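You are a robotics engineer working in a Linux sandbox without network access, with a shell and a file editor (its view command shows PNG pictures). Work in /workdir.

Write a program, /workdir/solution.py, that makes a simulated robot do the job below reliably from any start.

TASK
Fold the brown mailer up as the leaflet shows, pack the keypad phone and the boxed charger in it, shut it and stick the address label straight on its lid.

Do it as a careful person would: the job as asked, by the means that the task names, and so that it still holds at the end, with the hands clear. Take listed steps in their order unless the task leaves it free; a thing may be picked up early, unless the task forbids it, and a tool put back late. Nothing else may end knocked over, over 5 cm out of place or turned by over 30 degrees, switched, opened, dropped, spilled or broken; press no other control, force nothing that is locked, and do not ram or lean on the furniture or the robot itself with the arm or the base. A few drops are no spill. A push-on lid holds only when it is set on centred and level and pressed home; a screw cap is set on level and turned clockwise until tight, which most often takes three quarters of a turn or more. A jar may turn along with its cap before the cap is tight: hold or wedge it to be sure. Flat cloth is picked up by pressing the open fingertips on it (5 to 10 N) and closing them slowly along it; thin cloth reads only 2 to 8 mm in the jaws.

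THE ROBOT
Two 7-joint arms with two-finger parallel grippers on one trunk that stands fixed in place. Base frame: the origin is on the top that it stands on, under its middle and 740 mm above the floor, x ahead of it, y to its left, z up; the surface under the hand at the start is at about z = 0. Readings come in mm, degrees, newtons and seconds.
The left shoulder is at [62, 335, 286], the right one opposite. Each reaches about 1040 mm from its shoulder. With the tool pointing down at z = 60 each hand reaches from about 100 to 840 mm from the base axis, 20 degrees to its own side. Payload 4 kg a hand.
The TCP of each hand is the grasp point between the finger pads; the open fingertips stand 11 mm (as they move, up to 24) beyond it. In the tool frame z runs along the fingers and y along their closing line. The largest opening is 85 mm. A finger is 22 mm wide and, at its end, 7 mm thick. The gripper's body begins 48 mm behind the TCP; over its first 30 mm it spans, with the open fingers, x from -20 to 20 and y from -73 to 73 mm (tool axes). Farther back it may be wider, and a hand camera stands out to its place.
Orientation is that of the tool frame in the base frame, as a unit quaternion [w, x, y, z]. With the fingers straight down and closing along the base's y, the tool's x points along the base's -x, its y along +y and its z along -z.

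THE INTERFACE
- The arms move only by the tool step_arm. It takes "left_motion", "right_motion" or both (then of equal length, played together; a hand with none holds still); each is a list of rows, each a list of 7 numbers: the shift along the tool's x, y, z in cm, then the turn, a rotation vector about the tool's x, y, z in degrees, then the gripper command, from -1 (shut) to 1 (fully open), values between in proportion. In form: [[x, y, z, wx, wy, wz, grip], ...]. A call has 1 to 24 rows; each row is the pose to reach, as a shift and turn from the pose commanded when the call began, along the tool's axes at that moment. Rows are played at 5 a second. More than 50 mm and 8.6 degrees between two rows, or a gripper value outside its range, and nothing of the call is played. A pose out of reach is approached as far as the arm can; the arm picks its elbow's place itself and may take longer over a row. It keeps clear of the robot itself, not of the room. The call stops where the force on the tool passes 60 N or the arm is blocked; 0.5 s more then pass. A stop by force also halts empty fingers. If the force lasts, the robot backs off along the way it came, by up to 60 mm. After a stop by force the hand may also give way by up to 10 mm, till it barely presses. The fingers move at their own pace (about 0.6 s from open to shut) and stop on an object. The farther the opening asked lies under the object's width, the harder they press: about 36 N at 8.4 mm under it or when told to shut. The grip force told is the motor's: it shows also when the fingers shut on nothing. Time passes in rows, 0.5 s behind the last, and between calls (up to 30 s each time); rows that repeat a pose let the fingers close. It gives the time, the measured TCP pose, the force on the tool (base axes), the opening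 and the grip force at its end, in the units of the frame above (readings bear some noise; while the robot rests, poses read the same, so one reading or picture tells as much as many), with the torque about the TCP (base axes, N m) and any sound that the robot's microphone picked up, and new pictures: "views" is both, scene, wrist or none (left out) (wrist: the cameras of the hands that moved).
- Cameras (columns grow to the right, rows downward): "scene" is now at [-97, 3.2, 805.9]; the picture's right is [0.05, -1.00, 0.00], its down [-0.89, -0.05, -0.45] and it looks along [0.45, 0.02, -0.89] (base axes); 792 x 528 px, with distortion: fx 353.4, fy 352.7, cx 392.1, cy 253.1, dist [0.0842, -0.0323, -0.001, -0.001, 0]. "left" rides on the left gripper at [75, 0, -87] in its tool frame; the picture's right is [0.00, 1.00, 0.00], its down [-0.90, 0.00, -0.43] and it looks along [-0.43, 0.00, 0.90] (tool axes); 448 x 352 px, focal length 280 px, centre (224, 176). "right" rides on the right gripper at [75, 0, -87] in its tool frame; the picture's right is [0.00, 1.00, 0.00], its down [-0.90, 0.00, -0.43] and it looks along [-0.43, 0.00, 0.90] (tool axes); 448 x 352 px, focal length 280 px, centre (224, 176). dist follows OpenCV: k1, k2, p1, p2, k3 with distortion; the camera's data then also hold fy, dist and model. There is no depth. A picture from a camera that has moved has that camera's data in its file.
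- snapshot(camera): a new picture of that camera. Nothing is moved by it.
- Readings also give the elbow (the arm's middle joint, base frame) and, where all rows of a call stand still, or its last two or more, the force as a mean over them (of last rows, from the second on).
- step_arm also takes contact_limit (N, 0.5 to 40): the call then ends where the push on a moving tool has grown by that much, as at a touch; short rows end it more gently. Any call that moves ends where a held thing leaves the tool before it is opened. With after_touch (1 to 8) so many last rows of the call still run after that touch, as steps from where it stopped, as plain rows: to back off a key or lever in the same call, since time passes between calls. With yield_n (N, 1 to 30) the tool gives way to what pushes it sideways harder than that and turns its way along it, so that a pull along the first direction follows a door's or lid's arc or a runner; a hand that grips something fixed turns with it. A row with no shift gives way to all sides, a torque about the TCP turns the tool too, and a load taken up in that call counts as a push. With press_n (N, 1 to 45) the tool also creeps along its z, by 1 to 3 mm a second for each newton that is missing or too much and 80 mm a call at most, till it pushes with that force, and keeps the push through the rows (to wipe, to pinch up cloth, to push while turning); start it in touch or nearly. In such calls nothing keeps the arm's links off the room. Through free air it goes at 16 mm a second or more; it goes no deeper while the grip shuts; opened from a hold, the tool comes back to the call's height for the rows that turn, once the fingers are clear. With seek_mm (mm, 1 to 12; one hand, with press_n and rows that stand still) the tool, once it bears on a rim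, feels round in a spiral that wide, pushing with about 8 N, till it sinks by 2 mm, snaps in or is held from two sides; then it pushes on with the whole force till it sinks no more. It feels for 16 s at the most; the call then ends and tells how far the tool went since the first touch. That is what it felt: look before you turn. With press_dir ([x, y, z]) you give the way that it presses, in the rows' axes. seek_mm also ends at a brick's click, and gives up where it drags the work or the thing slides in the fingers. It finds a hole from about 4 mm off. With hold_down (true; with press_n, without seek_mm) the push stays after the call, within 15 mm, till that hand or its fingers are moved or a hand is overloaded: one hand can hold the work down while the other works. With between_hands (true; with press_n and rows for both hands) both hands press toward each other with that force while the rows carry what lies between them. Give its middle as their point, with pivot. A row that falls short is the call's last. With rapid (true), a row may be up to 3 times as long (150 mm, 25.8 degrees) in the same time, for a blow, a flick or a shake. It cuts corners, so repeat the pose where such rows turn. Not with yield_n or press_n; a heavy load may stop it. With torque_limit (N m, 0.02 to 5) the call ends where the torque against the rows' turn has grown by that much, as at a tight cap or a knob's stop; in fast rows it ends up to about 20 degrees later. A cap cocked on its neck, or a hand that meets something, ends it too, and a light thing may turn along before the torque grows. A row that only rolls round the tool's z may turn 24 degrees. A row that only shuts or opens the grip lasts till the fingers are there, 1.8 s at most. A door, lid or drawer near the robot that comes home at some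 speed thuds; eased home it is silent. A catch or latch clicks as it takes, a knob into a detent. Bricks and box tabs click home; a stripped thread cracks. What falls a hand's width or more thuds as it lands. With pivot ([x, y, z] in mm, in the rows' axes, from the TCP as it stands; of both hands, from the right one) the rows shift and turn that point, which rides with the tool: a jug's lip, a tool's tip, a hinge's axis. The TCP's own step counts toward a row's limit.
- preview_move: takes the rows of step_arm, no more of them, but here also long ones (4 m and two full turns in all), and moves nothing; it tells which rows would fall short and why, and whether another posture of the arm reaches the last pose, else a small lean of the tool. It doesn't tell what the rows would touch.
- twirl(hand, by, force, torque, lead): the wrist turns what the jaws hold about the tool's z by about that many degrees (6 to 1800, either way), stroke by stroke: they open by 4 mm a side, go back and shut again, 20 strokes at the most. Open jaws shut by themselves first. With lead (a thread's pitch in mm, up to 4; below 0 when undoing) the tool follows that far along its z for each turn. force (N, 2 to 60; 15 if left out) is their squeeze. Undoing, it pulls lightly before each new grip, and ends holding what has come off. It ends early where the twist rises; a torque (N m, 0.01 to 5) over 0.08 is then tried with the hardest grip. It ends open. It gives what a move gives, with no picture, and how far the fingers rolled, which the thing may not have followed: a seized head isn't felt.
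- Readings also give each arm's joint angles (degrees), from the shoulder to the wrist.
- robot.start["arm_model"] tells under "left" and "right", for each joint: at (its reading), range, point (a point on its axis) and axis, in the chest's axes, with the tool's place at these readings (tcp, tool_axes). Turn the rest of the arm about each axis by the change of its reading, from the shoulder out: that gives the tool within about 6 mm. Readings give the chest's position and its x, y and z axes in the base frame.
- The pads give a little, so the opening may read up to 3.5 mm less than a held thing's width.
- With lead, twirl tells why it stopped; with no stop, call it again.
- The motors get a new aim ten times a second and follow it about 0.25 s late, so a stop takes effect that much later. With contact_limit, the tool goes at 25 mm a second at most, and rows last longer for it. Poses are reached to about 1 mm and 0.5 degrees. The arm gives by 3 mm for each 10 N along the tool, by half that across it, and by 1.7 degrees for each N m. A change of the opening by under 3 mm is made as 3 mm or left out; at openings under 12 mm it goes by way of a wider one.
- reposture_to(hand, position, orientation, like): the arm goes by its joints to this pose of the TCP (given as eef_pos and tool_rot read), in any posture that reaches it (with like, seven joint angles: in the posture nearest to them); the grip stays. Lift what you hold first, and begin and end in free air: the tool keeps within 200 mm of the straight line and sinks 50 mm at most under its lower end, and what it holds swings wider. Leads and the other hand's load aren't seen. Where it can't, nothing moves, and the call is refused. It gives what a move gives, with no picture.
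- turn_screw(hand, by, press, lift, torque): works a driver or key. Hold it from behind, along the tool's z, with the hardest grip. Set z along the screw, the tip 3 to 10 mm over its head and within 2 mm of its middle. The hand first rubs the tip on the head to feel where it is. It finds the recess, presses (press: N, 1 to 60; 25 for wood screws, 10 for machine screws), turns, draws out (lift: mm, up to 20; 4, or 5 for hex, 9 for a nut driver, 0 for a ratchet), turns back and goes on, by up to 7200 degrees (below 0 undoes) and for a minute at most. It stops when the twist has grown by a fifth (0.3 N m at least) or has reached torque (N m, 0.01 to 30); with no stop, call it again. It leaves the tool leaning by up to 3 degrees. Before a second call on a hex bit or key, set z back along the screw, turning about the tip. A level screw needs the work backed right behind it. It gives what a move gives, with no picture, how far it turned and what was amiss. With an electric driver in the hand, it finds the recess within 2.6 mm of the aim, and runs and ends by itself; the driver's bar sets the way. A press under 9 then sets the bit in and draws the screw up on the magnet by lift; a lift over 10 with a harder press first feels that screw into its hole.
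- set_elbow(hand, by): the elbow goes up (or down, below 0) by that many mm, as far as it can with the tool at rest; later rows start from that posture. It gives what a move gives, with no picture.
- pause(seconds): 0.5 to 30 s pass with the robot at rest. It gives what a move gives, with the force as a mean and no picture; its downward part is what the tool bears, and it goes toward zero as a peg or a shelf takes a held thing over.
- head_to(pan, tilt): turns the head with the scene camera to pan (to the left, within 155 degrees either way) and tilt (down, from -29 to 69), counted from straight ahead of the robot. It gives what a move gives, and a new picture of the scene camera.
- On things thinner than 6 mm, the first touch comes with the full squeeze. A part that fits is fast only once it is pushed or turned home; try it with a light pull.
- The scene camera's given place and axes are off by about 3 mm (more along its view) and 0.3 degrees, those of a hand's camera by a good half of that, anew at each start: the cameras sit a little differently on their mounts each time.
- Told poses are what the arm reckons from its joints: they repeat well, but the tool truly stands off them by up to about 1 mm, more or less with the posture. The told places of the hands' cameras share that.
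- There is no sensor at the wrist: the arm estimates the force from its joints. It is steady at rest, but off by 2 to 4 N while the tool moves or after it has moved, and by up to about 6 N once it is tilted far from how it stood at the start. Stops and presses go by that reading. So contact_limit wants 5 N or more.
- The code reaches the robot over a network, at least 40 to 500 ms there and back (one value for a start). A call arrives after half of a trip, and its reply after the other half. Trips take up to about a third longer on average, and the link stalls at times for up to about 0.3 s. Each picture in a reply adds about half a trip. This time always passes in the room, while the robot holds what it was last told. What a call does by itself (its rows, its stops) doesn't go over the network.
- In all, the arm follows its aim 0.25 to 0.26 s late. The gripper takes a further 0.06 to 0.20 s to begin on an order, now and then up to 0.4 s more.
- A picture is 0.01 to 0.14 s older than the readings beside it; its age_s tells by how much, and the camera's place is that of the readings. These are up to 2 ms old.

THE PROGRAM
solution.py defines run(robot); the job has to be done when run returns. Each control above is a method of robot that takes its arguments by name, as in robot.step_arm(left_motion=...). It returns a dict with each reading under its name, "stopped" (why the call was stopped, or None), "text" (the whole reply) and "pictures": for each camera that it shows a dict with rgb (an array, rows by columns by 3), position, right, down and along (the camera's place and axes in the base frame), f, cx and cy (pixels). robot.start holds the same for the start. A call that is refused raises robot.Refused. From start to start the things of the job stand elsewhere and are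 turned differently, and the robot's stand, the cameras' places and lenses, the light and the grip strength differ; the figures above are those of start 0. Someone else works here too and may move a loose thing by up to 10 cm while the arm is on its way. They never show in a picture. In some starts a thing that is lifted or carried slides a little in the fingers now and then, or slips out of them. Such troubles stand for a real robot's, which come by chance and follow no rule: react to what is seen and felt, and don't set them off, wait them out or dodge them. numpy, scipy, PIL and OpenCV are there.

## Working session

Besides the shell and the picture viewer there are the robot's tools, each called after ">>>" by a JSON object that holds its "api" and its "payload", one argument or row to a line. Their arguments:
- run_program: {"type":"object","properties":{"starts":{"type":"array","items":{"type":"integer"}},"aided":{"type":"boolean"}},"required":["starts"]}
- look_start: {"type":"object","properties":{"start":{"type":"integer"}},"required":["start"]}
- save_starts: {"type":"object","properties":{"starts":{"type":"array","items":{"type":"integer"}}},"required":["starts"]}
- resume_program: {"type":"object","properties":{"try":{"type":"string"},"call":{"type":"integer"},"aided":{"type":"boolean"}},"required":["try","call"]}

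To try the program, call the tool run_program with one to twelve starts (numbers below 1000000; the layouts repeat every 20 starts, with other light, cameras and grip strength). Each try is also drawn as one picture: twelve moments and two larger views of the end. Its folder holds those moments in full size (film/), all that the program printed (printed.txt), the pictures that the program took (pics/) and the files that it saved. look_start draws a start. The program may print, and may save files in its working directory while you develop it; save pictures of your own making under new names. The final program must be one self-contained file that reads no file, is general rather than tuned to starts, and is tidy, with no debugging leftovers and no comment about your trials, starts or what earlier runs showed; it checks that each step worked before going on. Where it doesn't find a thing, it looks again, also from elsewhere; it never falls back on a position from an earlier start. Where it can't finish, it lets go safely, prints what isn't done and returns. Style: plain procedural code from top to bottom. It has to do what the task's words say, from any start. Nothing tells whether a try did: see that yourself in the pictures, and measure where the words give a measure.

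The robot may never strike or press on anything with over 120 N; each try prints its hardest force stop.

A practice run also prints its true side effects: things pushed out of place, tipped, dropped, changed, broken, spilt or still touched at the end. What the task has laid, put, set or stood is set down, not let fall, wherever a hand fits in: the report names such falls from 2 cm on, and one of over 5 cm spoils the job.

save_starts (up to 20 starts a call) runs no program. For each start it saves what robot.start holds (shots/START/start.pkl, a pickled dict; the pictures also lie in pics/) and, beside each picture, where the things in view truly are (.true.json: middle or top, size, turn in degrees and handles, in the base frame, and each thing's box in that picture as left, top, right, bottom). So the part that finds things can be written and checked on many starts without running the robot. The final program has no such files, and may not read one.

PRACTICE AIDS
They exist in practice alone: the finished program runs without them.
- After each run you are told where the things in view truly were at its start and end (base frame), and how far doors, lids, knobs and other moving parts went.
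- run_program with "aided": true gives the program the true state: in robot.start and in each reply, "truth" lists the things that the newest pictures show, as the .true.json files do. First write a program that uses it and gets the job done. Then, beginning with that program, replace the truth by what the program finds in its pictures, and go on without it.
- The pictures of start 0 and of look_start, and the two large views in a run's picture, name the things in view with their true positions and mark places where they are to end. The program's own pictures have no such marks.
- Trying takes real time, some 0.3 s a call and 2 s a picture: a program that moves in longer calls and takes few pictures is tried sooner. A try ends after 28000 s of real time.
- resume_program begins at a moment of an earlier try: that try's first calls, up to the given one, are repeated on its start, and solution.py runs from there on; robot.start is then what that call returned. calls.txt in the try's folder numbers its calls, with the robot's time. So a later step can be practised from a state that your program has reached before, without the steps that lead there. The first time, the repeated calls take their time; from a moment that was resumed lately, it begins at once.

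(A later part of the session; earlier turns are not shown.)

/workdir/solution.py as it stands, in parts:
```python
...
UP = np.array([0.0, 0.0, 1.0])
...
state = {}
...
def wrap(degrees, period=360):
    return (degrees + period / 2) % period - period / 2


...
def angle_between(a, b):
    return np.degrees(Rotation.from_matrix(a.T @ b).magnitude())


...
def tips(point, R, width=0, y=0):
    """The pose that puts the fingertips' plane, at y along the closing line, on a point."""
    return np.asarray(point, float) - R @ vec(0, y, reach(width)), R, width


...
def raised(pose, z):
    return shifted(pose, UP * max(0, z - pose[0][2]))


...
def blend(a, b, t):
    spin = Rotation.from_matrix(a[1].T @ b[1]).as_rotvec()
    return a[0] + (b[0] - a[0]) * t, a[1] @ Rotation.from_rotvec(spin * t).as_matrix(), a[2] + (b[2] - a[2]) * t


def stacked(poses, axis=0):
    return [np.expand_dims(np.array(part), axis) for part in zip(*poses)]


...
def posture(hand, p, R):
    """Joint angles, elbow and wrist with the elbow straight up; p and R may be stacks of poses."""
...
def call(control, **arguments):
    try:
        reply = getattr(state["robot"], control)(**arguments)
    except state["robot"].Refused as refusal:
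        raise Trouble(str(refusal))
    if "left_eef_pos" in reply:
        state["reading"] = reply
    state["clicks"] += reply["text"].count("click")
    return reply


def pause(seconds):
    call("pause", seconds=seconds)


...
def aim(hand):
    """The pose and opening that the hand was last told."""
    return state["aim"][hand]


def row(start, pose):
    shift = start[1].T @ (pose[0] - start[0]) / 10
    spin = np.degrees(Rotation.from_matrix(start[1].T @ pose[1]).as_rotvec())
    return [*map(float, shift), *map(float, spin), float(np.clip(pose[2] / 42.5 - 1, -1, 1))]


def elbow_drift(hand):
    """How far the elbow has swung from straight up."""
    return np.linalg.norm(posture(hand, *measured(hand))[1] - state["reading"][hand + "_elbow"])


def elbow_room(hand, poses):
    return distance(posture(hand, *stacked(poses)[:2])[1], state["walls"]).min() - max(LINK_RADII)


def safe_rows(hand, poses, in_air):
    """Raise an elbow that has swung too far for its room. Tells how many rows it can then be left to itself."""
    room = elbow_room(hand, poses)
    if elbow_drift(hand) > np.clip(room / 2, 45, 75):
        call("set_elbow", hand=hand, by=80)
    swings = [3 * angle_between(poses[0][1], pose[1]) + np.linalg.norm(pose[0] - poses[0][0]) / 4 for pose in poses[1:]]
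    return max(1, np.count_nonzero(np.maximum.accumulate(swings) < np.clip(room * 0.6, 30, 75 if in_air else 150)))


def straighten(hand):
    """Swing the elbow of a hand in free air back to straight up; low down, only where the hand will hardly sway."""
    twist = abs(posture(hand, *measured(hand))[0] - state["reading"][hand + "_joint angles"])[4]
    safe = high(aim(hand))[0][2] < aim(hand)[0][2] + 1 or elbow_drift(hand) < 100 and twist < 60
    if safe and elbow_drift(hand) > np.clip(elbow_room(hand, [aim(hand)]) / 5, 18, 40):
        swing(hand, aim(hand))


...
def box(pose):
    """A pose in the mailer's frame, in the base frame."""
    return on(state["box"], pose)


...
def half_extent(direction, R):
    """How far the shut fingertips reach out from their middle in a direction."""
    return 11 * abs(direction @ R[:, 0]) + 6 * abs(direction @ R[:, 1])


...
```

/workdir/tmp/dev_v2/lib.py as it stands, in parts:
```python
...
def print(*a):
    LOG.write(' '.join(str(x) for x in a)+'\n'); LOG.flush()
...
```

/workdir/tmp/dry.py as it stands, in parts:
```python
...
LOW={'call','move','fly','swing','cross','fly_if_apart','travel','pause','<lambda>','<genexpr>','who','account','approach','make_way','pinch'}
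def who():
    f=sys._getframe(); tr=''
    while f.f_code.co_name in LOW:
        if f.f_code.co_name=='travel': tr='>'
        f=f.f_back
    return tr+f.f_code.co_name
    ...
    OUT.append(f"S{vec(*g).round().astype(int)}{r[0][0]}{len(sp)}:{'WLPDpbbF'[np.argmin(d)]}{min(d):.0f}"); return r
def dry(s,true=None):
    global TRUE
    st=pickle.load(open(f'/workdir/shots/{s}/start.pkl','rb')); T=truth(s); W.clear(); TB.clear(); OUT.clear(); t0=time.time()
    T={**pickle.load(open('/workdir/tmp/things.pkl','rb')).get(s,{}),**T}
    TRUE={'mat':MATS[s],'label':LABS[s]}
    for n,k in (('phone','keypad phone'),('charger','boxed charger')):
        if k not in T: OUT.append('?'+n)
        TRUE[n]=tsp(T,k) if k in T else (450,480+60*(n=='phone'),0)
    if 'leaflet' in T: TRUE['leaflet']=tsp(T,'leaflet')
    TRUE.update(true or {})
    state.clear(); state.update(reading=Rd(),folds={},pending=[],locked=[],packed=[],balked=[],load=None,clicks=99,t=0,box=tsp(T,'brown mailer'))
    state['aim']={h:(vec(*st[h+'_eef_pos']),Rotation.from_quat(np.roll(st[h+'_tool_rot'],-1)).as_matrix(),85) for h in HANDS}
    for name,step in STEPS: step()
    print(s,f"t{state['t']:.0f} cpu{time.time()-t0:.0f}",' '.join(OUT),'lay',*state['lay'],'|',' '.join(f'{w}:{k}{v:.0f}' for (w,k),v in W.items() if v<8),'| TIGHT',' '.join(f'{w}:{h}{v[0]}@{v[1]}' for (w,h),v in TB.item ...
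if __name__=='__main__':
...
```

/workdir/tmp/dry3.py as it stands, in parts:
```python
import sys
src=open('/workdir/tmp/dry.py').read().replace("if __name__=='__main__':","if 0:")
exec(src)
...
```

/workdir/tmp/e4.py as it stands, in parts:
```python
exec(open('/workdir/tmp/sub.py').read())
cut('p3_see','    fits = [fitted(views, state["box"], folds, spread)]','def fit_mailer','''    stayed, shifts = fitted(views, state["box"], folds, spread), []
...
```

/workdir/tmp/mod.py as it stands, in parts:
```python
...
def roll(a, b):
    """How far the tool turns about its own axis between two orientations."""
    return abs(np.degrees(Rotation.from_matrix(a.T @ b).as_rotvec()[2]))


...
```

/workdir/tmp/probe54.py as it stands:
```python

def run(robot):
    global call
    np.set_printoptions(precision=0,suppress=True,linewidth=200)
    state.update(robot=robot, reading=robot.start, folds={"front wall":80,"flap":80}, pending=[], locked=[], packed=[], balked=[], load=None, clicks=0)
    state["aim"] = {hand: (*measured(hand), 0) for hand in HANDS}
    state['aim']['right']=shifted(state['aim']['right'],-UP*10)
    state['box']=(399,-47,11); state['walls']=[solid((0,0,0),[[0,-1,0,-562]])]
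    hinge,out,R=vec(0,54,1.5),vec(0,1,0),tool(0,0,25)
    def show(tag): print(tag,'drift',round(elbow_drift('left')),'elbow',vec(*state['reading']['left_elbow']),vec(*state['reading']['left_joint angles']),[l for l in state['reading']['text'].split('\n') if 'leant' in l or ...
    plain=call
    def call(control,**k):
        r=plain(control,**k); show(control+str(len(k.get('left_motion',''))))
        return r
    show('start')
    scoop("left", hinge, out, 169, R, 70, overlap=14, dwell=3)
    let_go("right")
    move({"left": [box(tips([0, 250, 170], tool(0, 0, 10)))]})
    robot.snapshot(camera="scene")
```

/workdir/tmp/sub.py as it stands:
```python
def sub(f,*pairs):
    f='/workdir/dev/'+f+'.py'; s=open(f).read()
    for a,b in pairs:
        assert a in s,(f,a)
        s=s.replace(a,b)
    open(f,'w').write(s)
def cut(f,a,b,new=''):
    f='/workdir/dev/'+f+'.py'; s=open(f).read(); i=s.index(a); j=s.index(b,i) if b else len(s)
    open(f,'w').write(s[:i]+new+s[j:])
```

```bash
cd /workdir && python3 - <<'E'
s=open('tmp/probe54.py').read()
i=s.index("    show('start')")
s=s[:i]+'''    show('start')
    clear=hinge+out*(169+24)
    top,low=box(raised(tips(clear,R),aim('left')[0][2])),box(tips(clear+UP*(2+half_extent(UP,R)),R))
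    def go(p):
        call('step_arm',left_motion=[row(aim('left'),p)]); state['aim']['left']=p
    go(top)
    for t in (.33,.66,.78,.89,1):
        go(blend(top,low,t))
        if elbow_drift('left')>30: call('set_elbow',hand='left',by=80)
    pause(1)
'''
open('tmp/probe54b.py','w').write(s)
E
cat dev/p[0-8]_*.py tmp/probe54b.py > solution.py; python3 -c "import ast;ast.parse(open('solution.py').read())"
```

```text
(no output)
```

>>> {"api": "resume_program", "payload": {
  "try": "076_start1054",
  "call": 93,
  "aided": true
}}

```text
start 1054: the program ran to its end; ended at 200 s after 11 calls; force stops 0; side effects: post box is still touched; picture: runs/081_start1054/film.png
truly, at the start (base frame, mm): brown mailer middle [274.0, -85.0, 2.0], turned -14.0 degrees; keypad phone middle [138.0, 168.0, 8.0], turned -103.0 degrees; brown mailer inside top [275.0, -81.0, 3.0], turned -14.0 degrees; boxed charger middle [465.0, 278.0, 12.0], turned 69.0 degrees; address label middle [422.0, -348.0, 75.0], turned -77.0 degrees; brown mailer right lid wing middle [423.0, 52.0, 2.0], turned to 0.0 degrees (shut 90.0, open 0.0); brown mailer tuck flap middle [336.0, 157.0, 2.0], turned to -0.0 degrees (shut 90.0, open 0.0); brown mailer lid middle [316.0, 79.0, 2.0], turned to -0.0 degrees (shut 90.0, open 0.0); brown mailer right back ear middle [410.0, -33.0, 2.0], turned to 0.0 degrees (shut 90.0, open 0.0); brown mailer back wall middle [296.0, -2.0, 2.0], turned to -0.0 degrees (shut 90.0, open 0.0); brown mailer right wall top middle [434.0, -126.0, 2.0], turned to 0.0 degrees (shut 90.0, open 0.0); brown mailer right front ear middle [369.0, -196.0, 2.0], turned to -0.0 degrees (shut 90.0, open 0.0); label feeder middle [458.0, -340.0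, 38.0], turned -77.0 degrees; brown mailer right inner wall middle [467.0, -135.0, 2.0], turned to 0.0 degrees (shut 90.0, open 0.0); brown mailer right outer wall middle [400.0, -118.0, 2.0], turned to -0.0 degrees (shut 90.0, open 0.0); leaflet middle [641.0, 315.0, 133.0], turned -90.0 degrees
truly, at the end (base frame, mm): brown mailer middle [399.0, -47.0, 2.0], turned 11.0 degrees; keypad phone middle [138.0, 168.0, 8.0], turned -103.0 degrees; brown mailer inside top [398.0, -43.0, 3.0], turned 11.0 degrees; boxed charger middle [465.0, 278.0, 12.0], turned 69.0 degrees; address label middle [422.0, -348.0, 75.0], turned -77.0 degrees; brown mailer front wall middle [410.0, -104.0, 32.0], turned to 81.4 degrees (shut 90.0, open 0.0); brown mailer tuck flap middle [358.0, 169.0, 61.0], turned to 78.4 degrees (shut 90.0, open 0.0); brown mailer lid middle [368.0, 118.0, 23.0], turned to 0.4 degrees (shut 90.0, open 0.0); brown mailer back wall middle [383.0, 37.0, 7.0], turned to 10.5 degrees (shut 90.0, open 0.0); brown mailer left front ear middle [293.0, -126.0, 31.0], turned to -0.6 degrees (shut 90.0, open 0.0); brown mailer left outer wall middle [271.0, -71.0, 2.0], turned to 0.1 degrees (shut 90.0, open 0.0); brown mailer right outer wall middle [527.0, -22.0, 2.0], turned to 0.0 degrees (shut 90.0, open 0.0); brown mailer left lid wing middle [259.0, 98.0, 23.0], turned to 0.0 degrees (shut 90.0, open 0.0); brown mailer right lid wing middle [476.0, 139.0, 23.0], turned to 0.6 degrees (shut 90.0, open 0.0); brown mailer left back ear middle [267.0, 13.0, 7.0], turned to 0.1 degrees (shut 90.0, open 0.0); brown mailer right back ear middle [500.0, 58.0, 7.0], turned to 0.4 degrees (shut 90.0, open 0.0)
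truly, parts that move: brown mailer right lid wing turns from 90 (shut) to 0 (open) degrees: 0 at the start, 0 to 0.6 on the way, 0.6 at the end; brown mailer tuck flap turns from 90 (shut) to 0 (open) degrees: -0 at the start, -0 to 78.4 on the way, 78.4 at the end; brown mailer lid turns from 90 (shut) to 0 (open) degrees: -0 at the start, -0 to 0.4 on the way, 0.4 at the end; brown mailer right back ear turns from 90 (shut) to 0 (open) degrees: 0 at the start, 0 to 0.4 on the way, 0.4 at the end; brown mailer back wall turns from 90 (shut) to 0 (open) degrees: -0 at the start, -0 to 10.5 on the way, 10.5 at the end; brown mailer right wall top turns from 90 (shut) to 0 (open) degrees: 0 at the start, 0 to 0 on the way, 0 at the end; brown mailer right front ear turns from 90 (shut) to 0 (open) degrees: -0 at the start, -0 to -0 on the way, -0 at the end; brown mailer right inner wall turns from 90 (shut) to 0 (open) degrees: 0 at the start, 0 to 0 on the way, 0 at the end
start drift 4 elbow [170. 342. 692.] [ -3.  15.   1. 136. -46.  36.  33.] []
step_arm1 drift 6 elbow [171. 338. 692.] [ -1.  15.  -0. 135. -47.  34.  31.] []
step_arm1 drift 25 elbow [217. 357. 675.] [ -8.  22.  -9. 138. -56.  26.  41.] []
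step_arm1 drift 69 elbow [265. 401. 646.] [-18.  31. -22. 139. -66.  14.  52.] []
set_elbow0 drift 36 elbow [264. 369. 652.] [ -9.  30. -11. 140. -73.  20.  60.] []
step_arm1 drift 44 elbow [282. 377. 640.] [-11.  33. -13. 140. -80.  18.  68.] []
set_elbow0 drift 44 elbow [281. 377. 641.] [-11.  33. -13. 140. -80.  18.  68.] []
step_arm1 drift 52 elbow [297. 385. 629.] [-12.  36. -14. 140. -89.  16.  77.] []
set_elbow0 drift 52 elbow [297. 385. 629.] [-12.  36. -14. 140. -89.  16.  77.] []
step_arm1 drift 53 elbow [313. 387. 618.] [-11.  38. -14. 141. -99.  16.  88.] []
set_elbow0 drift 53 elbow [312. 386. 618.] [-11.  38. -14. 141. -99.  16.  88.] []
pause0 drift 53 elbow [312. 386. 618.] [-11.  38. -14. 141. -99.  16.  88.] []
```

```bash
cd /workdir && cp tmp/final_v2.py solution.py
```

```text
(no output)
```

```bash
cd /workdir && python3 - <<'E'
exec(open('/workdir/tmp/sub.py').read())
cut('p2_move','def safe_rows','def straighten','''def safe_rows(hand, poses, in_air):
    """Raise an elbow that has swung too far for its room. Tells how many rows it can then be left to itself.

    The elbow swings aside as the tool turns and shifts, and most where the forearm would have to roll."""
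    room, rolls = elbow_room(hand, poses), posture(hand, *stacked(poses)[:2])[0][0, :, 4]
    spare = room - 25 - 5 * abs(wrap(rolls[1:] - rolls[0]))
    if elbow_drift(hand) > np.clip(min(room / 2, spare[0]), 45, 75):
        call("set_elbow", hand=hand, by=80)
    swings = [3 * angle_between(poses[0][1], pose[1]) + np.linalg.norm(pose[0] - poses[0][0]) / 4 for pose in poses[1:]]
    safe = np.less(swings, np.clip(room * 0.6, 30, 75 if in_air else 150)) & (spare > min(elbow_drift(hand), room - 85))
    return max(1, np.count_nonzero(np.logical_and.accumulate(safe)))


''')
s=open('tmp/dry.py').read()
s=s.replace("def dry(s,true=None):","""SP={}
def safe_rows(hand,poses,in_air,_p=safe_rows):
    n=_p(hand,poses,in_air); room=elbow_room(hand,poses)
    swings=[3*angle_between(poses[0][1],pose[1])+np.linalg.norm(pose[0]-poses[0][0])/4 for pose in poses[1:]]
    old=max(1,np.count_nonzero(np.maximum.accumulate(swings)<np.clip(room*0.6,30,75 if in_air else 150)))
    LOW.add('safe_rows')
    if n<old: k=who()+hand[0].upper(); SP[k]=SP.get(k,0)+1
    return n
def dry(s,true=None):""").replace("TB.clear();","TB.clear(); SP.clear();")
s=s.replace("    print(s,f\"t{","    print(s,'splits',SP,flush=True); return\n    print(s,f\"t{")
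open('tmp/dry_sp.py','w').write(s)
E
cat dev/p[0-8]_*.py tmp/probe54.py > solution.py; python3 -c "import ast;ast.parse(open('solution.py').read())"
```

```text
(no output)
```

>>> {"api": "resume_program", "payload": {
  "try": "076_start1054",
  "call": 93,
  "aided": true
}}

```text
start 1054: the program ran to its end; ended at 210 s after 17 calls; force stops 0; side effects: none; picture: runs/082_start1054/film.png
truly, at the start (base frame, mm): brown mailer middle [274.0, -85.0, 2.0], turned -14.0 degrees; keypad phone middle [138.0, 168.0, 8.0], turned -103.0 degrees; brown mailer inside top [275.0, -81.0, 3.0], turned -14.0 degrees; boxed charger middle [465.0, 278.0, 12.0], turned 69.0 degrees; address label middle [422.0, -348.0, 75.0], turned -77.0 degrees; brown mailer right lid wing middle [423.0, 52.0, 2.0], turned to 0.0 degrees (shut 90.0, open 0.0); brown mailer tuck flap middle [336.0, 157.0, 2.0], turned to -0.0 degrees (shut 90.0, open 0.0); brown mailer lid middle [316.0, 79.0, 2.0], turned to -0.0 degrees (shut 90.0, open 0.0); brown mailer right back ear middle [410.0, -33.0, 2.0], turned to 0.0 degrees (shut 90.0, open 0.0); brown mailer back wall middle [296.0, -2.0, 2.0], turned to -0.0 degrees (shut 90.0, open 0.0); brown mailer right wall top middle [434.0, -126.0, 2.0], turned to 0.0 degrees (shut 90.0, open 0.0); brown mailer right front ear middle [369.0, -196.0, 2.0], turned to -0.0 degrees (shut 90.0, open 0.0); label feeder middle [458.0, -340.0, 38.0], turned -77.0 degrees; brown mailer right inner wall middle [467.0, -135.0, 2.0], turned to 0.0 degrees (shut 90.0, open 0.0); brown mailer right outer wall middle [400.0, -118.0, 2.0], turned to -0.0 degrees (shut 90.0, open 0.0); leaflet middle [641.0, 315.0, 133.0], turned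 -90.0 degrees
truly, at the end (base frame, mm): brown mailer middle [399.0, -48.0, 2.0], turned 11.0 degrees; keypad phone middle [138.0, 168.0, 8.0], turned -103.0 degrees; brown mailer inside top [398.0, -44.0, 3.0], turned 11.0 degrees; boxed charger middle [465.0, 278.0, 12.0], turned 69.0 degrees; address label middle [422.0, -348.0, 75.0], turned -77.0 degrees; brown mailer front wall middle [410.0, -105.0, 32.0], turned to 81.4 degrees (shut 90.0, open 0.0); brown mailer back wall middle [384.0, 32.0, 18.0], turned to 31.0 degrees (shut 90.0, open 0.0); brown mailer tuck flap middle [364.0, 134.0, 115.0], turned to 82.6 degrees (shut 90.0, open 0.0); brown mailer left front ear middle [293.0, -127.0, 31.0], turned to -0.6 degrees (shut 90.0, open 0.0); brown mailer left outer wall middle [271.0, -72.0, 2.0], turned to 0.1 degrees (shut 90.0, open 0.0); brown mailer right outer wall middle [527.0, -23.0, 2.0], turned to 0.0 degrees (shut 90.0, open 0.0); brown mailer left back ear middle [267.0, 9.0, 17.0], turned to 0.1 degrees (shut 90.0, open 0.0); brown mailer right back ear middle [501.0, 53.0, 17.0], turned to 0.4 degrees (shut 90.0, open 0.0); brown mailer lid middle [371.0, 102.0, 62.0], turned to 0.8 degrees (shut 90.0, open 0.0); brown mailer left wall top middle [237.0, -78.0, 2.0], turned to 0.1 degrees (shut 90.0, open 0.0); brown mailer right wall top middle [561.0, -17.0, 2.0], turned to 0.0 degrees (shut 90.0, open 0.0)
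truly, parts that move: brown mailer right lid wing turns from 90 (shut) to 0 (open) degrees: 0 at the start, 0 to 0.6 on the way, 0.6 at the end; brown mailer tuck flap turns from 90 (shut) to 0 (open) degrees: -0 at the start, -0 to 89.1 on the way, 82.6 at the end; brown mailer lid turns from 90 (shut) to 0 (open) degrees: -0 at the start, -0 to 10.5 on the way, 0.8 at the end; brown mailer right back ear turns from 90 (shut) to 0 (open) degrees: 0 at the start, 0 to 0.4 on the way, 0.4 at the end; brown mailer back wall turns from 90 (shut) to 0 (open) degrees: -0 at the start, -0 to 65.9 on the way, 31 at the end; brown mailer right wall top turns from 90 (shut) to 0 (open) degrees: 0 at the start, 0 to 0 on the way, 0 at the end; brown mailer right front ear turns from 90 (shut) to 0 (open) degrees: -0 at the start, -0 to -0 on the way, -0 at the end; brown mailer right inner wall turns from 90 (shut) to 0 (open) degrees: 0 at the start, 0 to 0 on the way, 0 at the end
start drift 4 elbow [170. 342. 692.] [ -3.  15.   1. 136. -46.  36.  33.] []
step_arm2 drift 25 elbow [217. 357. 675.] [ -8.  22.  -9. 138. -56.  26.  41.] []
step_arm1 drift 73 elbow [266. 405. 645.] [-18.  32. -23. 139. -65.  14.  52.] []
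set_elbow0 drift 45 elbow [265. 378. 650.] [-12.  30. -14. 140. -72.  18.  59.] []
step_arm1 drift 78 elbow [313. 410. 613.] [ -16.   39.  -21.  140. -102.   12.   91.] []
set_elbow0 drift 43 elbow [312. 377. 619.] [ -9.  38. -11. 141. -98.  18.  87.] []
step_arm1 drift 51 elbow [306. 361. 625.] [ -6.  36. -14. 139. -97.  16.  80.] []
set_elbow0 drift 51 elbow [306. 361. 626.] [ -6.  36. -14. 139. -97.  16.  80.] []
step_arm1 drift 26 elbow [252. 332. 660.] [  1.  27.  -8. 137. -71.  21.  49.] []
step_arm2 drift 21 elbow [171. 273. 688.] [ 30.  17.  15. 130. -53.  34.  18.] []
step_arm1 drift 31 elbow [156. 254. 689.] [ 41.  16.  22. 125. -50.  36.   8.] []
pause0 drift 31 elbow [155. 255. 689.] [ 41.  16.  22. 125. -50.  36.   8.] []
step_arm4 drift 32 elbow [212. 270. 674.] [ 24.  23.  17. 136. -68.  33.  43.] []
step_arm0 drift 32 elbow [212. 270. 674.] [ 24.  23.  17. 136. -68.  33.  43.] []
step_arm1 drift 48 elbow [164. 260. 688.] [ 37.  17.  31. 133. -51.  37.  25.] []
step_arm1 drift 50 elbow [127. 263. 696.] [ 49.  12.  43. 129. -35.  42.   8.] []
step_arm1 drift 43 elbow [ 99. 275. 701.] [ 61.   8.  53. 125. -22.  48.  -4.] []
```

```bash
cd /workdir && cp tmp/final_v2.py solution.py; export OMP_NUM_THREADS=1 OPENBLAS_NUM_THREADS=1; (python tmp/dry_sp.py 14 17 0 > tmp/o0 2>&1 & python tmp/dry_sp.py 9 6 2 > tmp/o1 2>&1; wait); cat tmp/o0 tmp/o1
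```

```text
14 splits {'scoopR': 1, 'raise_lidL': 5, 'scoopL': 2, 'holdL': 1, 'let_goL': 1, '>fold_sideL': 1, 'fold_earR': 1, 'raise_sideR': 1, 'fold_earL': 2, 'raise_sideL': 2, 'roll_sideL': 1, 'fold_wingL': 2}
17 splits {'scoopL': 3, '>raise_lidL': 1, 'raise_lidL': 2, 'fold_earR': 1, 'raise_sideR': 1, 'releaseL': 1, 'fold_earL': 3, 'look_at_sideL': 4, 'raise_sideL': 5, 'roll_sideL': 4, '>fold_wingL': 1, '>bend_lid_backL': 1, 'shutL': 1}
0 splits {'scoopR': 1, 'fold_earR': 5, 'look_at_sideR': 5, 'raise_sideR': 7, 'roll_sideR': 2, 'fold_earL': 1, 'raise_sideL': 1, 'let_downR': 4}
9 splits {'scoopR': 1, 'scoopL': 3, 'raise_lidL': 2, 'holdL': 1, 'let_goL': 1, '>pickL': 2, 'fold_sideL': 1, 'fold_earR': 2, 'raise_sideL': 5, 'raise_sideR': 1, 'releaseL': 1, 'fold_earL': 2, 'roll_sideL': 1, 'fold_wingL': 2}
6 splits {'raise_lidL': 2, 'fold_earL': 3, 'look_at_sideL': 4, 'raise_sideL': 5, 'roll_sideL': 4, '>fold_wingL': 1, '>bend_lid_backL': 1, 'shutL': 1}
2 splits {'raise_lidL': 2, 'scoopL': 1, '>fold_back_wallL': 1, '>pickL': 2, 'fold_earR': 1, 'raise_sideR': 1, 'fold_earL': 1, 'raise_sideL': 1, 'roll_sideL': 1}
```

```bash
cd /workdir && python3 - <<'E'
exec(open('/workdir/tmp/sub.py').read())
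sub('p2_move',('''    state["clicks"] += reply["text"].count("click")
''','''    if "leant on" in reply["text"]:
        print("An arm has touched something.")
    state["clicks"] += reply["text"].count("click")
'''))
E
cat dev/p[0-8]_*.py > solution.py; cp solution.py tmp/final_v3.py; python3 -c "import ast;ast.parse(open('solution.py').read())"; python3 -m pyflakes solution.py 2>&1 | head; diff tmp/final_v2.py solution.py; awk '{ if (length($0)>135) print FILENAME": "FNR": "length($0) }' solution.py
```

```text
python3.13: No module named pyflakes
246a247,248
>     if "leant on" in reply["text"]:
>         print("An arm has touched something.")
289,291c291,296
<     """Raise an elbow that has swung too far for its room. Tells how many rows it can then be left to itself."""
<     room = elbow_room(hand, poses)
<     if elbow_drift(hand) > np.clip(room / 2, 45, 75):
---
>     """Raise an elbow that has swung too far for its room. Tells how many rows it can then be left to itself.
> 
>     The elbow swings aside as the tool turns and shifts, and most where the forearm would have to roll."""
>     room, rolls = elbow_room(hand, poses), posture(hand, *stacked(poses)[:2])[0][0, :, 4]
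>     spare = room - 25 - 5 * abs(wrap(rolls[1:] - rolls[0]))
>     if elbow_drift(hand) > np.clip(min(room / 2, spare[0]), 45, 75):
294c299,300
<     return max(1, np.count_nonzero(np.maximum.accumulate(swings) < np.clip(room * 0.6, 30, 75 if in_air else 150)))
---
>     safe = np.less(swings, np.clip(room * 0.6, 30, 75 if in_air else 150)) & (spare > min(elbow_drift(hand), room - 85))
>     return max(1, np.count_nonzero(np.logical_and.accumulate(safe)))
```

>>> {"api": "run_program", "payload": {
  "starts": [1060,1062,1063,1066,1067,1069,1071,1072,1073,1074,1077,1078],
  "aided": false
}}

```text
start 1060: the program ran to its end; ended at 1139 s after 621 calls; force stops 0; side effects: none; picture: runs/083_start1060/film.png
truly, at the start (base frame, mm): brown mailer middle [214.0, 145.0, 2.0], turned -125.0 degrees; keypad phone middle [553.0, 226.0, 8.0], turned -118.0 degrees; brown mailer inside top [218.0, 143.0, 3.0], turned -125.0 degrees; boxed charger middle [470.0, 371.0, 12.0], turned -157.0 degrees; address label middle [132.0, -198.0, 75.0], turned -117.0 degrees; brown mailer left inner wall middle [330.0, 307.0, 2.0], turned to 0.0 degrees (shut 90.0, open 0.0); brown mailer left wall top middle [310.0, 279.0, 2.0], turned to 0.0 degrees (shut 90.0, open 0.0); brown mailer tuck flap middle [418.0, 0.0, 2.0], turned to -0.0 degrees (shut 90.0, open 0.0); brown mailer lid middle [352.0, 47.0, 2.0], turned to -0.0 degrees (shut 90.0, open 0.0); brown mailer left outer wall middle [290.0, 251.0, 2.0], turned to -0.0 degrees (shut 90.0, open 0.0); brown mailer right lid wing middle [289.0, -43.0, 2.0], turned to 0.0 degrees (shut 90.0, open 0.0); brown mailer left back ear middle [352.0, 193.0, 2.0], turned to 0.0 degrees (shut 90.0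, open 0.0); brown mailer left front ear middle [215.0, 291.0, 2.0], turned to -0.0 degrees (shut 90.0, open 0.0); brown mailer back wall middle [284.0, 95.0, 2.0], turned to -0.0 degrees (shut 90.0, open 0.0); brown mailer left lid wing middle [416.0, 136.0, 2.0], turned to 0.0 degrees (shut 90.0, open 0.0); brown mailer right back ear middle [214.0, 0.0, 2.0], turned to 0.0 degrees (shut 90.0, open 0.0)
truly, at the end (base frame, mm): address label middle [366.0, 56.0, 64.0], turned -89.0 degrees; brown mailer right wall top middle [365.0, 146.0, 64.0], turned to 91.4 degrees (shut 90.0, open 0.0); brown mailer right lid wing middle [364.0, 135.0, 40.0], turned to 97.3 degrees (shut 90.0, open 0.0); brown mailer right outer wall middle [365.0, 149.0, 33.0], turned to 89.6 degrees (shut 90.0, open 0.0); brown mailer right inner wall middle [365.0, 142.0, 33.0], turned to 88.0 degrees (shut 90.0, open 0.0); brown mailer lid middle [367.0, 50.0, 63.0], turned to 90.8 degrees (shut 90.0, open 0.0); brown mailer left wall top middle [369.0, -45.0, 65.0], turned to 87.6 degrees (shut 90.0, open 0.0); brown mailer left outer wall middle [369.0, -48.0, 33.0], turned to 89.6 degrees (shut 90.0, open 0.0); brown mailer tuck flap middle [418.0, 52.0, 33.0], turned to 88.9 degrees (shut 90.0, open 0.0); brown mailer front wall middle [421.0, 52.0, 33.0], turned to 89.2 degrees (shut 90.0, open 0.0); brown mailer left inner wall middle [369.0, -41.0, 34.0], turned to 91.8 degrees (shut 90.0, open 0.0); brown mailer left lid wing middle [368.0, -34.0, 40.0], turned to 96.6 degrees (shut 90.0, open 0.0); brown mailer back wall middle [313.0, 49.0, 33.0], turned to 91.2 degrees (shut 90.0, open 0.0); label feeder middle [165.0, -215.0, 38.0], turned -117.0 degrees; leaflet middle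 [746.0, 123.0, 133.0], turned -135.0 degrees
truly, parts that move: brown mailer left inner wall turns from 90 (shut) to 0 (open) degrees: 0 at the start, 0 to 107.4 on the way, 91.8 at the end; brown mailer left wall top turns from 90 (shut) to 0 (open) degrees: 0 at the start, 0 to 92.9 on the way, 87.6 at the end; brown mailer tuck flap turns from 90 (shut) to 0 (open) degrees: -0 at the start, -0 to 141 on the way, 88.9 at the end; brown mailer lid turns from 90 (shut) to 0 (open) degrees: -0 at the start, -52.1 to 91.5 on the way, 90.8 at the end; brown mailer left outer wall turns from 90 (shut) to 0 (open) degrees: -0 at the start, -0 to 90.4 on the way, 89.6 at the end; brown mailer right lid wing turns from 90 (shut) to 0 (open) degrees: 0 at the start, 0 to 167.6 on the way, 97.3 at the end; brown mailer left back ear turns from 90 (shut) to 0 (open) degrees: 0 at the start, -23.6 to 157.7 on the way, 89.5 at the end; brown mailer left front ear turns from 90 (shut) to 0 (open) degrees: -0 at the start, -8.5 to 159.8 on the way, 89.5 at the end
Trying again: stopped in row 5 (left hand): the force on the tool changed by as much as was asked; the commanded pose now lies on the row's line, as far along as the tool got
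Done.

start 1062: the program ran to its end; ended at 1043 s after 579 calls; force stops 0; side effects: none; picture: runs/083_start1062/film.png
truly, at the start (base frame, mm): brown mailer middle [334.0, 13.0, 2.0], turned -115.0 degrees; keypad phone middle [135.0, 207.0, 8.0], turned -126.0 degrees; brown mailer inside top [337.0, 11.0, 3.0], turned -115.0 degrees; boxed charger middle [273.0, 341.0, 12.0], turned 20.0 degrees; address label middle [438.0, -312.0, 75.0], turned -64.0 degrees; leaflet middle [613.0, 396.0, 133.0], turned -93.0 degrees; brown mailer right lid wing middle [442.0, -158.0, 2.0], turned to 0.0 degrees (shut 90.0, open 0.0); brown mailer lid middle [488.0, -57.0, 2.0], turned to -0.0 degrees (shut 90.0, open 0.0); brown mailer right back ear middle [361.0, -130.0, 2.0], turned to 0.0 degrees (shut 90.0, open 0.0); brown mailer left inner wall middle [416.0, 194.0, 2.0], turned to 0.0 degrees (shut 90.0, open 0.0); brown mailer back wall middle [411.0, -23.0, 2.0], turned to -0.0 degrees (shut 90.0, open 0.0); brown mailer tuck flap middle [561.0, -91.0, 2.0], turned to -0.0 degrees (shut 90.0, open 0.0); label feeder middle [471.0, -295.0, 38.0], turned -64.0 degrees; brown mailer left wall top middle [402.0, 163.0, 2.0], turned to 0.0 degrees (shut 90.0, open 0.0); brown mailer right outer wall middle [279.0, -105.0, 2.0], turned to -0.0 degrees (shut 90.0, open 0.0); brown mailer left outer wall middle [388.0, 131.0, 2.0], turned to -0.0 degrees (shut 90.0, open 0.0)
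truly, at the end (base frame, mm): address label middle [349.0, 13.0, 64.0], turned 82.0 degrees; brown mailer right wall top middle [361.0, 99.0, 65.0], turned to 91.0 degrees (shut 90.0, open 0.0); brown mailer left wall top middle [334.0, -89.0, 65.0], turned to 88.7 degrees (shut 90.0, open 0.0); label feeder middle [471.0, -295.0, 38.0], turned -63.0 degrees; brown mailer right outer wall middle [362.0, 103.0, 33.0], turned to 89.6 degrees (shut 90.0, open 0.0); brown mailer right inner wall middle [361.0, 95.0, 33.0], turned to 88.4 degrees (shut 90.0, open 0.0); brown mailer left outer wall middle [333.0, -93.0, 33.0], turned to 89.6 degrees (shut 90.0, open 0.0); brown mailer left lid wing middle [334.0, -79.0, 39.0], turned to 95.4 degrees (shut 90.0, open 0.0); brown mailer left inner wall middle [334.0, -85.0, 34.0], turned to 90.7 degrees (shut 90.0, open 0.0); brown mailer lid middle [347.0, 5.0, 62.0], turned to 91.1 degrees (shut 90.0, open 0.0); brown mailer front wall middle [401.0, -3.0, 33.0], turned to 89.2 degrees (shut 90.0, open 0.0); brown mailer tuck flap middle [398.0, -2.0, 32.0], turned to 88.5 degrees (shut 90.0, open 0.0); brown mailer back wall middle [295.0, 13.0, 33.0], turned to 91.2 degrees (shut 90.0, open 0.0); leaflet middle [613.0, 396.0, 133.0], turned -93.0 degrees
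truly, parts that move: brown mailer right lid wing turns from 90 (shut) to 0 (open) degrees: 0 at the start, -0.1 to 165.4 on the way, 95.5 at the end; brown mailer lid turns from 90 (shut) to 0 (open) degrees: -0 at the start, -51.3 to 91.4 on the way, 91.1 at the end; brown mailer right back ear turns from 90 (shut) to 0 (open) degrees: 0 at the start, -27.8 to 166.6 on the way, 89.5 at the end; brown mailer left inner wall turns from 90 (shut) to 0 (open) degrees: 0 at the start, 0 to 110.6 on the way, 90.7 at the end; brown mailer back wall turns from 90 (shut) to 0 (open) degrees: -0 at the start, -0.1 to 148.1 on the way, 91.2 at the end; brown mailer tuck flap turns from 90 (shut) to 0 (open) degrees: -0 at the start, -0 to 141.4 on the way, 88.5 at the end; brown mailer left wall top turns from 90 (shut) to 0 (open) degrees: 0 at the start, 0 to 93 on the way, 88.7 at the end; brown mailer right outer wall turns from 90 (shut) to 0 (open) degrees: -0 at the start, -0 to 90.5 on the way, 89.6 at the end
Done.

start 1063: the program ran to its end; ended at 1155 s after 556 calls; force stops 0; side effects: none; picture: runs/083_start1063/film.png
truly, at the start (base frame, mm): brown mailer middle [355.0, -53.0, 2.0], turned -69.0 degrees; keypad phone middle [299.0, 298.0, 8.0], turned -37.0 degrees; brown mailer inside top [359.0, -52.0, 3.0], turned -69.0 degrees; boxed charger middle [102.0, 131.0, 12.0], turned -97.0 degrees; address label middle [252.0, -378.0, 75.0], turned -67.0 degrees; brown mailer right inner wall middle [427.0, -239.0, 2.0], turned to 0.0 degrees (shut 90.0, open 0.0); brown mailer left lid wing middle [474.0, 111.0, 2.0], turned to 0.0 degrees (shut 90.0, open 0.0); brown mailer left back ear middle [391.0, 88.0, 2.0], turned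 to 0.0 degrees (shut 90.0, open 0.0); brown mailer right wall top middle [415.0, -207.0, 2.0], turned to 0.0 degrees (shut 90.0, open 0.0); label feeder middle [286.0, -363.0, 38.0], turned -67.0 degrees; brown mailer right outer wall middle [402.0, -174.0, 2.0], turned to -0.0 degrees (shut 90.0, open 0.0); brown mailer right back ear middle [476.0, -134.0, 2.0], turned to 0.0 degrees (shut 90.0, open 0.0); brown mailer lid middle [513.0, 8.0, 2.0], turned to -0.0 degrees (shut 90.0, open 0.0); brown mailer left outer wall middle [308.0, 68.0, 2.0], turned to -0.0 degrees (shut 90.0, open 0.0); brown mailer left wall top middle [296.0, 101.0, 2.0], turned to 0.0 degrees (shut 90.0, open 0.0); brown mailer left inner wall middle [283.0, 132.0, 2.0], turned to 0.0 degrees (shut 90.0, open 0.0)
truly, at the end (base frame, mm): brown mailer middle [381.0, -76.0, 2.0], turned 90.0 degrees; address label middle [378.0, -66.0, 64.0], turned 90.0 degrees; brown mailer left wall top middle [381.0, -172.0, 64.0], turned to 91.9 degrees (shut 90.0, open 0.0); brown mailer left lid wing middle [380.0, -161.0, 39.0], turned to 95.5 degrees (shut 90.0, open 0.0); brown mailer left outer wall middle [381.0, -175.0, 33.0], turned to 89.6 degrees (shut 90.0, open 0.0); brown mailer left inner wall middle [381.0, -168.0, 33.0], turned to 87.5 degrees (shut 90.0, open 0.0); brown mailer lid middle [380.0, -76.0, 63.0], turned to 90.9 degrees (shut 90.0, open 0.0); label feeder middle [286.0, -363.0, 38.0], turned -67.0 degrees; brown mailer back wall middle [327.0, -76.0, 33.0], turned to 91.2 degrees (shut 90.0, open 0.0); brown mailer tuck flap middle [432.0, -76.0, 33.0], turned to 88.7 degrees (shut 90.0, open 0.0); brown mailer front wall middle [435.0, -76.0, 33.0], turned to 89.2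 degrees (shut 90.0, open 0.0); brown mailer right wall top middle [381.0, 19.0, 65.0], turned to 86.8 degrees (shut 90.0, open 0.0); brown mailer right outer wall middle [381.0, 22.0, 33.0], turned to 89.6 degrees (shut 90.0, open 0.0); brown mailer right inner wall middle [381.0, 15.0, 34.0], turned to 92.5 degrees (shut 90.0, open 0.0); leaflet middle [597.0, 358.0, 133.0], turned -89.0 degrees
truly, parts that move: brown mailer right inner wall turns from 90 (shut) to 0 (open) degrees: 0 at the start, 0 to 109.2 on the way, 92.5 at the end; brown mailer left lid wing turns from 90 (shut) to 0 (open) degrees: 0 at the start, 0 to 166.1 on the way, 95.5 at the end; brown mailer left back ear turns from 90 (shut) to 0 (open) degrees: 0 at the start, -48.1 to 157.9 on the way, 89.5 at the end; brown mailer right wall top turns from 90 (shut) to 0 (open) degrees: 0 at the start, -0.8 to 92.5 on the way, 86.8 at the end; brown mailer right outer wall turns from 90 (shut) to 0 (open) degrees: -0 at the start, -0 to 90.5 on the way, 89.6 at the end; brown mailer right back ear turns from 90 (shut) to 0 (open) degrees: 0 at the start, -48.1 to 166.8 on the way, 89.5 at the end; brown mailer lid turns from 90 (shut) to 0 (open) degrees: -0 at the start, -51.1 to 91.4 on the way, 90.9 at the end; brown mailer left outer wall turns from 90 (shut) to 0 (open) degrees: -0 at the start, -0 to 90.4 on the way, 89.6 at the end
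Done.

start 1066: the program ran to its end; ended at 1005 s after 564 calls; force stops 0; side effects: none; picture: runs/083_start1066/film.png
truly, at the start (base frame, mm): brown mailer middle [347.0, -177.0, 2.0], turned -128.0 degrees; keypad phone middle [174.0, 26.0, 8.0], turned 175.0 degrees; brown mailer inside top [351.0, -180.0, 3.0], turned -128.0 degrees; boxed charger middle [369.0, 63.0, 12.0], turned -30.0 degrees; address label middle [192.0, -515.0, 75.0], turned -89.0 degrees; brown mailer left front ear middle [355.0, -32.0, 2.0], turned to -0.0 degrees (shut 90.0, open 0.0); brown mailer left outer wall middle [428.0, -75.0, 2.0], turned to -0.0 degrees (shut 90.0, open 0.0); brown mailer left wall top middle [450.0, -48.0, 2.0], turned to 0.0 degrees (shut 90.0, open 0.0); brown mailer left inner wall middle [471.0, -21.0, 2.0], turned to 0.0 degrees (shut 90.0, open 0.0); brown mailer front wall middle [281.0, -124.0, 2.0], turned to 0.0 degrees (shut 90.0, open 0.0); brown mailer right lid wing middle [412.0, -369.0, 2.0], turned to 0.0 degrees (shut 90.0, open 0.0); brown mailer left back ear middle [487.0, -137.0, 2.0], turned to 0.0 degrees (shut 90.0, open 0.0); brown mailer tuck flap middle [543.0, -333.0, 2.0], turned to -0.0 degrees (shut 90.0, open 0.0); brown mailer back wall middle [415.0, -231.0, 2.0], turned to -0.0 degrees (shut 90.0, open 0.0); brown mailer lid middle [480.0, -283.0, 2.0], turned to -0.0 degrees (shut 90.0, open 0.0); label feeder middle [229.0, -515.0, 38.0], turned -89.0 degrees
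truly, at the end (base frame, mm): address label middle [394.0, 8.0, 64.0], turned 90.0 degrees; brown mailer left wall top middle [393.0, -98.0, 64.0], turned to 91.8 degrees (shut 90.0, open 0.0); brown mailer right wall top middle [394.0, 92.0, 65.0], turned to 88.1 degrees (shut 90.0, open 0.0); brown mailer left outer wall middle [393.0, -101.0, 33.0], turned to 89.6 degrees (shut 90.0, open 0.0); brown mailer left lid wing middle [392.0, -88.0, 39.0], turned to 95.2 degrees (shut 90.0, open 0.0); brown mailer right outer wall middle [394.0, 96.0, 33.0], turned to 89.6 degrees (shut 90.0, open 0.0); brown mailer left inner wall middle [393.0, -94.0, 33.0], turned to 87.6 degrees (shut 90.0, open 0.0); brown mailer right inner wall middle [394.0, 89.0, 34.0], turned to 91.2 degrees (shut 90.0, open 0.0); brown mailer lid middle [393.0, -3.0, 62.0], turned to 91.2 degrees (shut 90.0, open 0.0); leaflet middle [624.0, 198.0, 133.0], turned -94.0 degrees; brown mailer back wall middle [340.0, -2.0, 33.0], turned to 91.2 degrees (shut 90.0, open 0.0); brown mailer tuck flap middle [445.0, -3.0, 32.0], turned to 88.4 degrees (shut 90.0, open 0.0); brown mailer front wall middle [448.0, -3.0, 33.0], turned to 89.2 degrees (shut 90.0, open 0.0); label feeder middle [229.0, -515.0, 38.0], turned -88.0 degrees
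truly, parts that move: brown mailer left front ear turns from 90 (shut) to 0 (open) degrees: -0 at the start, -9.5 to 162.6 on the way, 89.5 at the end; brown mailer left outer wall turns from 90 (shut) to 0 (open) degrees: -0 at the start, -0 to 90.4 on the way, 89.6 at the end; brown mailer left wall top turns from 90 (shut) to 0 (open) degrees: 0 at the start, 0 to 94.3 on the way, 91.8 at the end; brown mailer left inner wall turns from 90 (shut) to 0 (open) degrees: 0 at the start, 0 to 110.6 on the way, 87.6 at the end; brown mailer front wall turns from 90 (shut) to 0 (open) degrees: 0 at the start, 0 to 139.5 on the way, 89.2 at the end; brown mailer right lid wing turns from 90 (shut) to 0 (open) degrees: 0 at the start, -0.4 to 167.9 on the way, 97.7 at the end; brown mailer left back ear turns from 90 (shut) to 0 (open) degrees: 0 at the start, -40.4 to 157.4 on the way, 89.5 at the end; brown mailer tuck flap turns from 90 (shut) to 0 (open) degrees: -0 at the start, -0 to 142 on the way, 88.4 at the end
Done.

start 1067: the program ran to its end; ended at 1060 s after 704 calls; force stops 1, the hardest at 60 N; side effects: none; picture: runs/083_start1067/film.png
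truly, at the start (base frame, mm): brown mailer middle [287.0, 155.0, 2.0], turned 9.0 degrees; keypad phone middle [501.0, 317.0, 8.0], turned 97.0 degrees; brown mailer inside top [286.0, 159.0, 3.0], turned 9.0 degrees; boxed charger middle [543.0, 492.0, 12.0], turned 147.0 degrees; address label middle [158.0, -158.0, 75.0], turned -157.0 degrees; brown mailer right front ear middle [417.0, 90.0, 2.0], turned to -0.0 degrees (shut 90.0, open 0.0); brown mailer front wall middle [300.0, 70.0, 2.0], turned to 0.0 degrees (shut 90.0, open 0.0); brown mailer right outer wall middle [415.0, 175.0, 2.0], turned to -0.0 degrees (shut 90.0, open 0.0); brown mailer right wall top middle [450.0, 180.0, 2.0], turned to 0.0 degrees (shut 90.0, open 0.0); brown mailer right inner wall middle [484.0, 186.0, 2.0], turned to 0.0 degrees (shut 90.0, open 0.0); brown mailer left front ear middle [183.0, 53.0, 2.0], turned to -0.0 degrees (shut 90.0, open 0.0); brown mailer right back ear middle [391.0, 256.0, 2.0], turned to 0.0 degrees (shut 90.0, open 0.0); brown mailer back wall middle [274.0, 239.0, 2.0], turned to -0.0 degrees (shut 90.0, open 0.0); brown mailer left outer wall middle [159.0, 134.0, 2.0], turned to -0.0 degrees (shut 90.0, open 0.0); brown mailer right lid wing middle [370.0, 339.0, 2.0], turned to 0.0 degrees (shut 90.0, open 0.0); brown mailer left wall top middle [124.0, 129.0, 2.0], turned to 0.0 degrees (shut 90.0, open 0.0)
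truly, at the end (base frame, mm): keypad phone middle [601.0, 294.0, 8.0], turned 107.0 degrees; boxed charger middle [543.0, 492.0, 12.0], turned 147.0 degrees; address label middle [158.0, -158.0, 75.0], turned -157.0 degrees; label feeder middle [173.0, -192.0, 38.0], turned -157.0 degrees; brown mailer right lid wing middle [341.0, 83.0, 122.0], turned to 96.6 degrees (shut 90.0, open 0.0); brown mailer tuck flap middle [323.0, -1.0, 174.0], turned to 83.5 degrees (shut 90.0, open 0.0); brown mailer left wall top middle [397.0, -96.0, 65.0], turned to 86.8 degrees (shut 90.0, open 0.0); brown mailer lid middle [320.0, -1.0, 112.0], turned to -23.5 degrees (shut 90.0, open 0.0); brown mailer left outer wall middle [397.0, -99.0, 33.0], turned to 89.6 degrees (shut 90.0, open 0.0); brown mailer right wall top middle [396.0, 94.0, 64.0], turned to 92.1 degrees (shut 90.0, open 0.0); brown mailer right outer wall middle [396.0, 98.0, 33.0], turned to 89.6 degrees (shut 90.0, open 0.0); brown mailer back wall middle [342.0, -1.0, 33.0], turned to 89.4 degrees (shut 90.0, open 0.0); brown mailer front wall middle [450.0, -1.0, 33.0], turned to 90.1 degrees (shut 90.0, open 0.0); loan phone middle [-20.0, -528.0, 68.0], turned -135.0 degrees; wide plug middle [-124.0, -373.0, 4.0], turned -135.0 degrees
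truly, parts that move: brown mailer right front ear turns from 90 (shut) to 0 (open) degrees: -0 at the start, -5.6 to 160.6 on the way, 89.5 at the end; brown mailer front wall turns from 90 (shut) to 0 (open) degrees: 0 at the start, 0 to 137.6 on the way, 90.1 at the end; brown mailer right outer wall turns from 90 (shut) to 0 (open) degrees: -0 at the start, -0 to 90.5 on the way, 89.6 at the end; brown mailer right wall top turns from 90 (shut) to 0 (open) degrees: 0 at the start, -0.7 to 93.4 on the way, 92.1 at the end; brown mailer right inner wall turns from 90 (shut) to 0 (open) degrees: 0 at the start, 0 to 109.8 on the way, 87.3 at the end; brown mailer left front ear turns from 90 (shut) to 0 (open) degrees: -0 at the start, -5.6 to 160 on the way, 89.5 at the end; brown mailer right back ear turns from 90 (shut) to 0 (open) degrees: 0 at the start, -34.7 to 162.2 on the way, 89.5 at the end; brown mailer back wall turns from 90 (shut) to 0 (open) degrees: -0 at the start, -0.2 to 149.9 on the way, 89.4 at the end
Trying again: stopped in row 4 (left hand): the force on the tool passed its limit at 60 N (the readings are from after the stop); the commanded pose is now the measured one
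Trying again: the flap did not come up
Trying again: the flap did not come up
Trying again: the phone is not where it was
Trying again: the phone was not found
Trying again: the phone was not found
Trying again: the phone was not found
Stopped: the phone is not where it was. Not done: packing the phone, packing the charger, shutting the lid, laying the label, pressing the label, clearing the hands.

start 1069: the program ran to its end; ended at 1267 s after 614 calls; force stops 0; side effects: none; picture: runs/083_start1069/film.png
truly, at the start (base frame, mm): brown mailer middle [289.0, -53.0, 2.0], turned 6.0 degrees; keypad phone middle [301.0, 284.0, 8.0], turned -151.0 degrees; brown mailer inside top [288.0, -49.0, 3.0], turned 6.0 degrees; boxed charger middle [430.0, 212.0, 12.0], turned 46.0 degrees; address label middle [436.0, -305.0, 75.0], turned -102.0 degrees; brown mailer right lid wing middle [381.0, 127.0, 2.0], turned to 0.0 degrees (shut 90.0, open 0.0); leaflet middle [620.0, 261.0, 133.0], turned -91.0 degrees; label feeder middle [472.0, -313.0, 38.0], turned -102.0 degrees; brown mailer right back ear middle [398.0, 43.0, 2.0], turned to 0.0 degrees (shut 90.0, open 0.0); brown mailer lid middle [271.0, 115.0, 2.0], turned to -0.0 degrees (shut 90.0, open 0.0); brown mailer tuck flap middle [263.0, 195.0, 2.0], turned to -0.0 degrees (shut 90.0, open 0.0); brown mailer right wall top middle [453.0, -36.0, 2.0], turned to 0.0 degrees (shut 90.0, open 0.0); brown mailer right inner wall middle [487.0, -33.0, 2.0], turned to 0.0 degrees (shut 90.0, open 0.0); brown mailer right outer wall middle [418.0, -40.0, 2.0], turned to -0.0 degrees (shut 90.0, open 0.0); brown mailer back wall middle [280.0, 32.0, 2.0], turned to -0.0 degrees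 (shut 90.0, open 0.0); brown mailer right front ear middle [415.0, -125.0, 2.0], turned to -0.0 degrees (shut 90.0, open 0.0)
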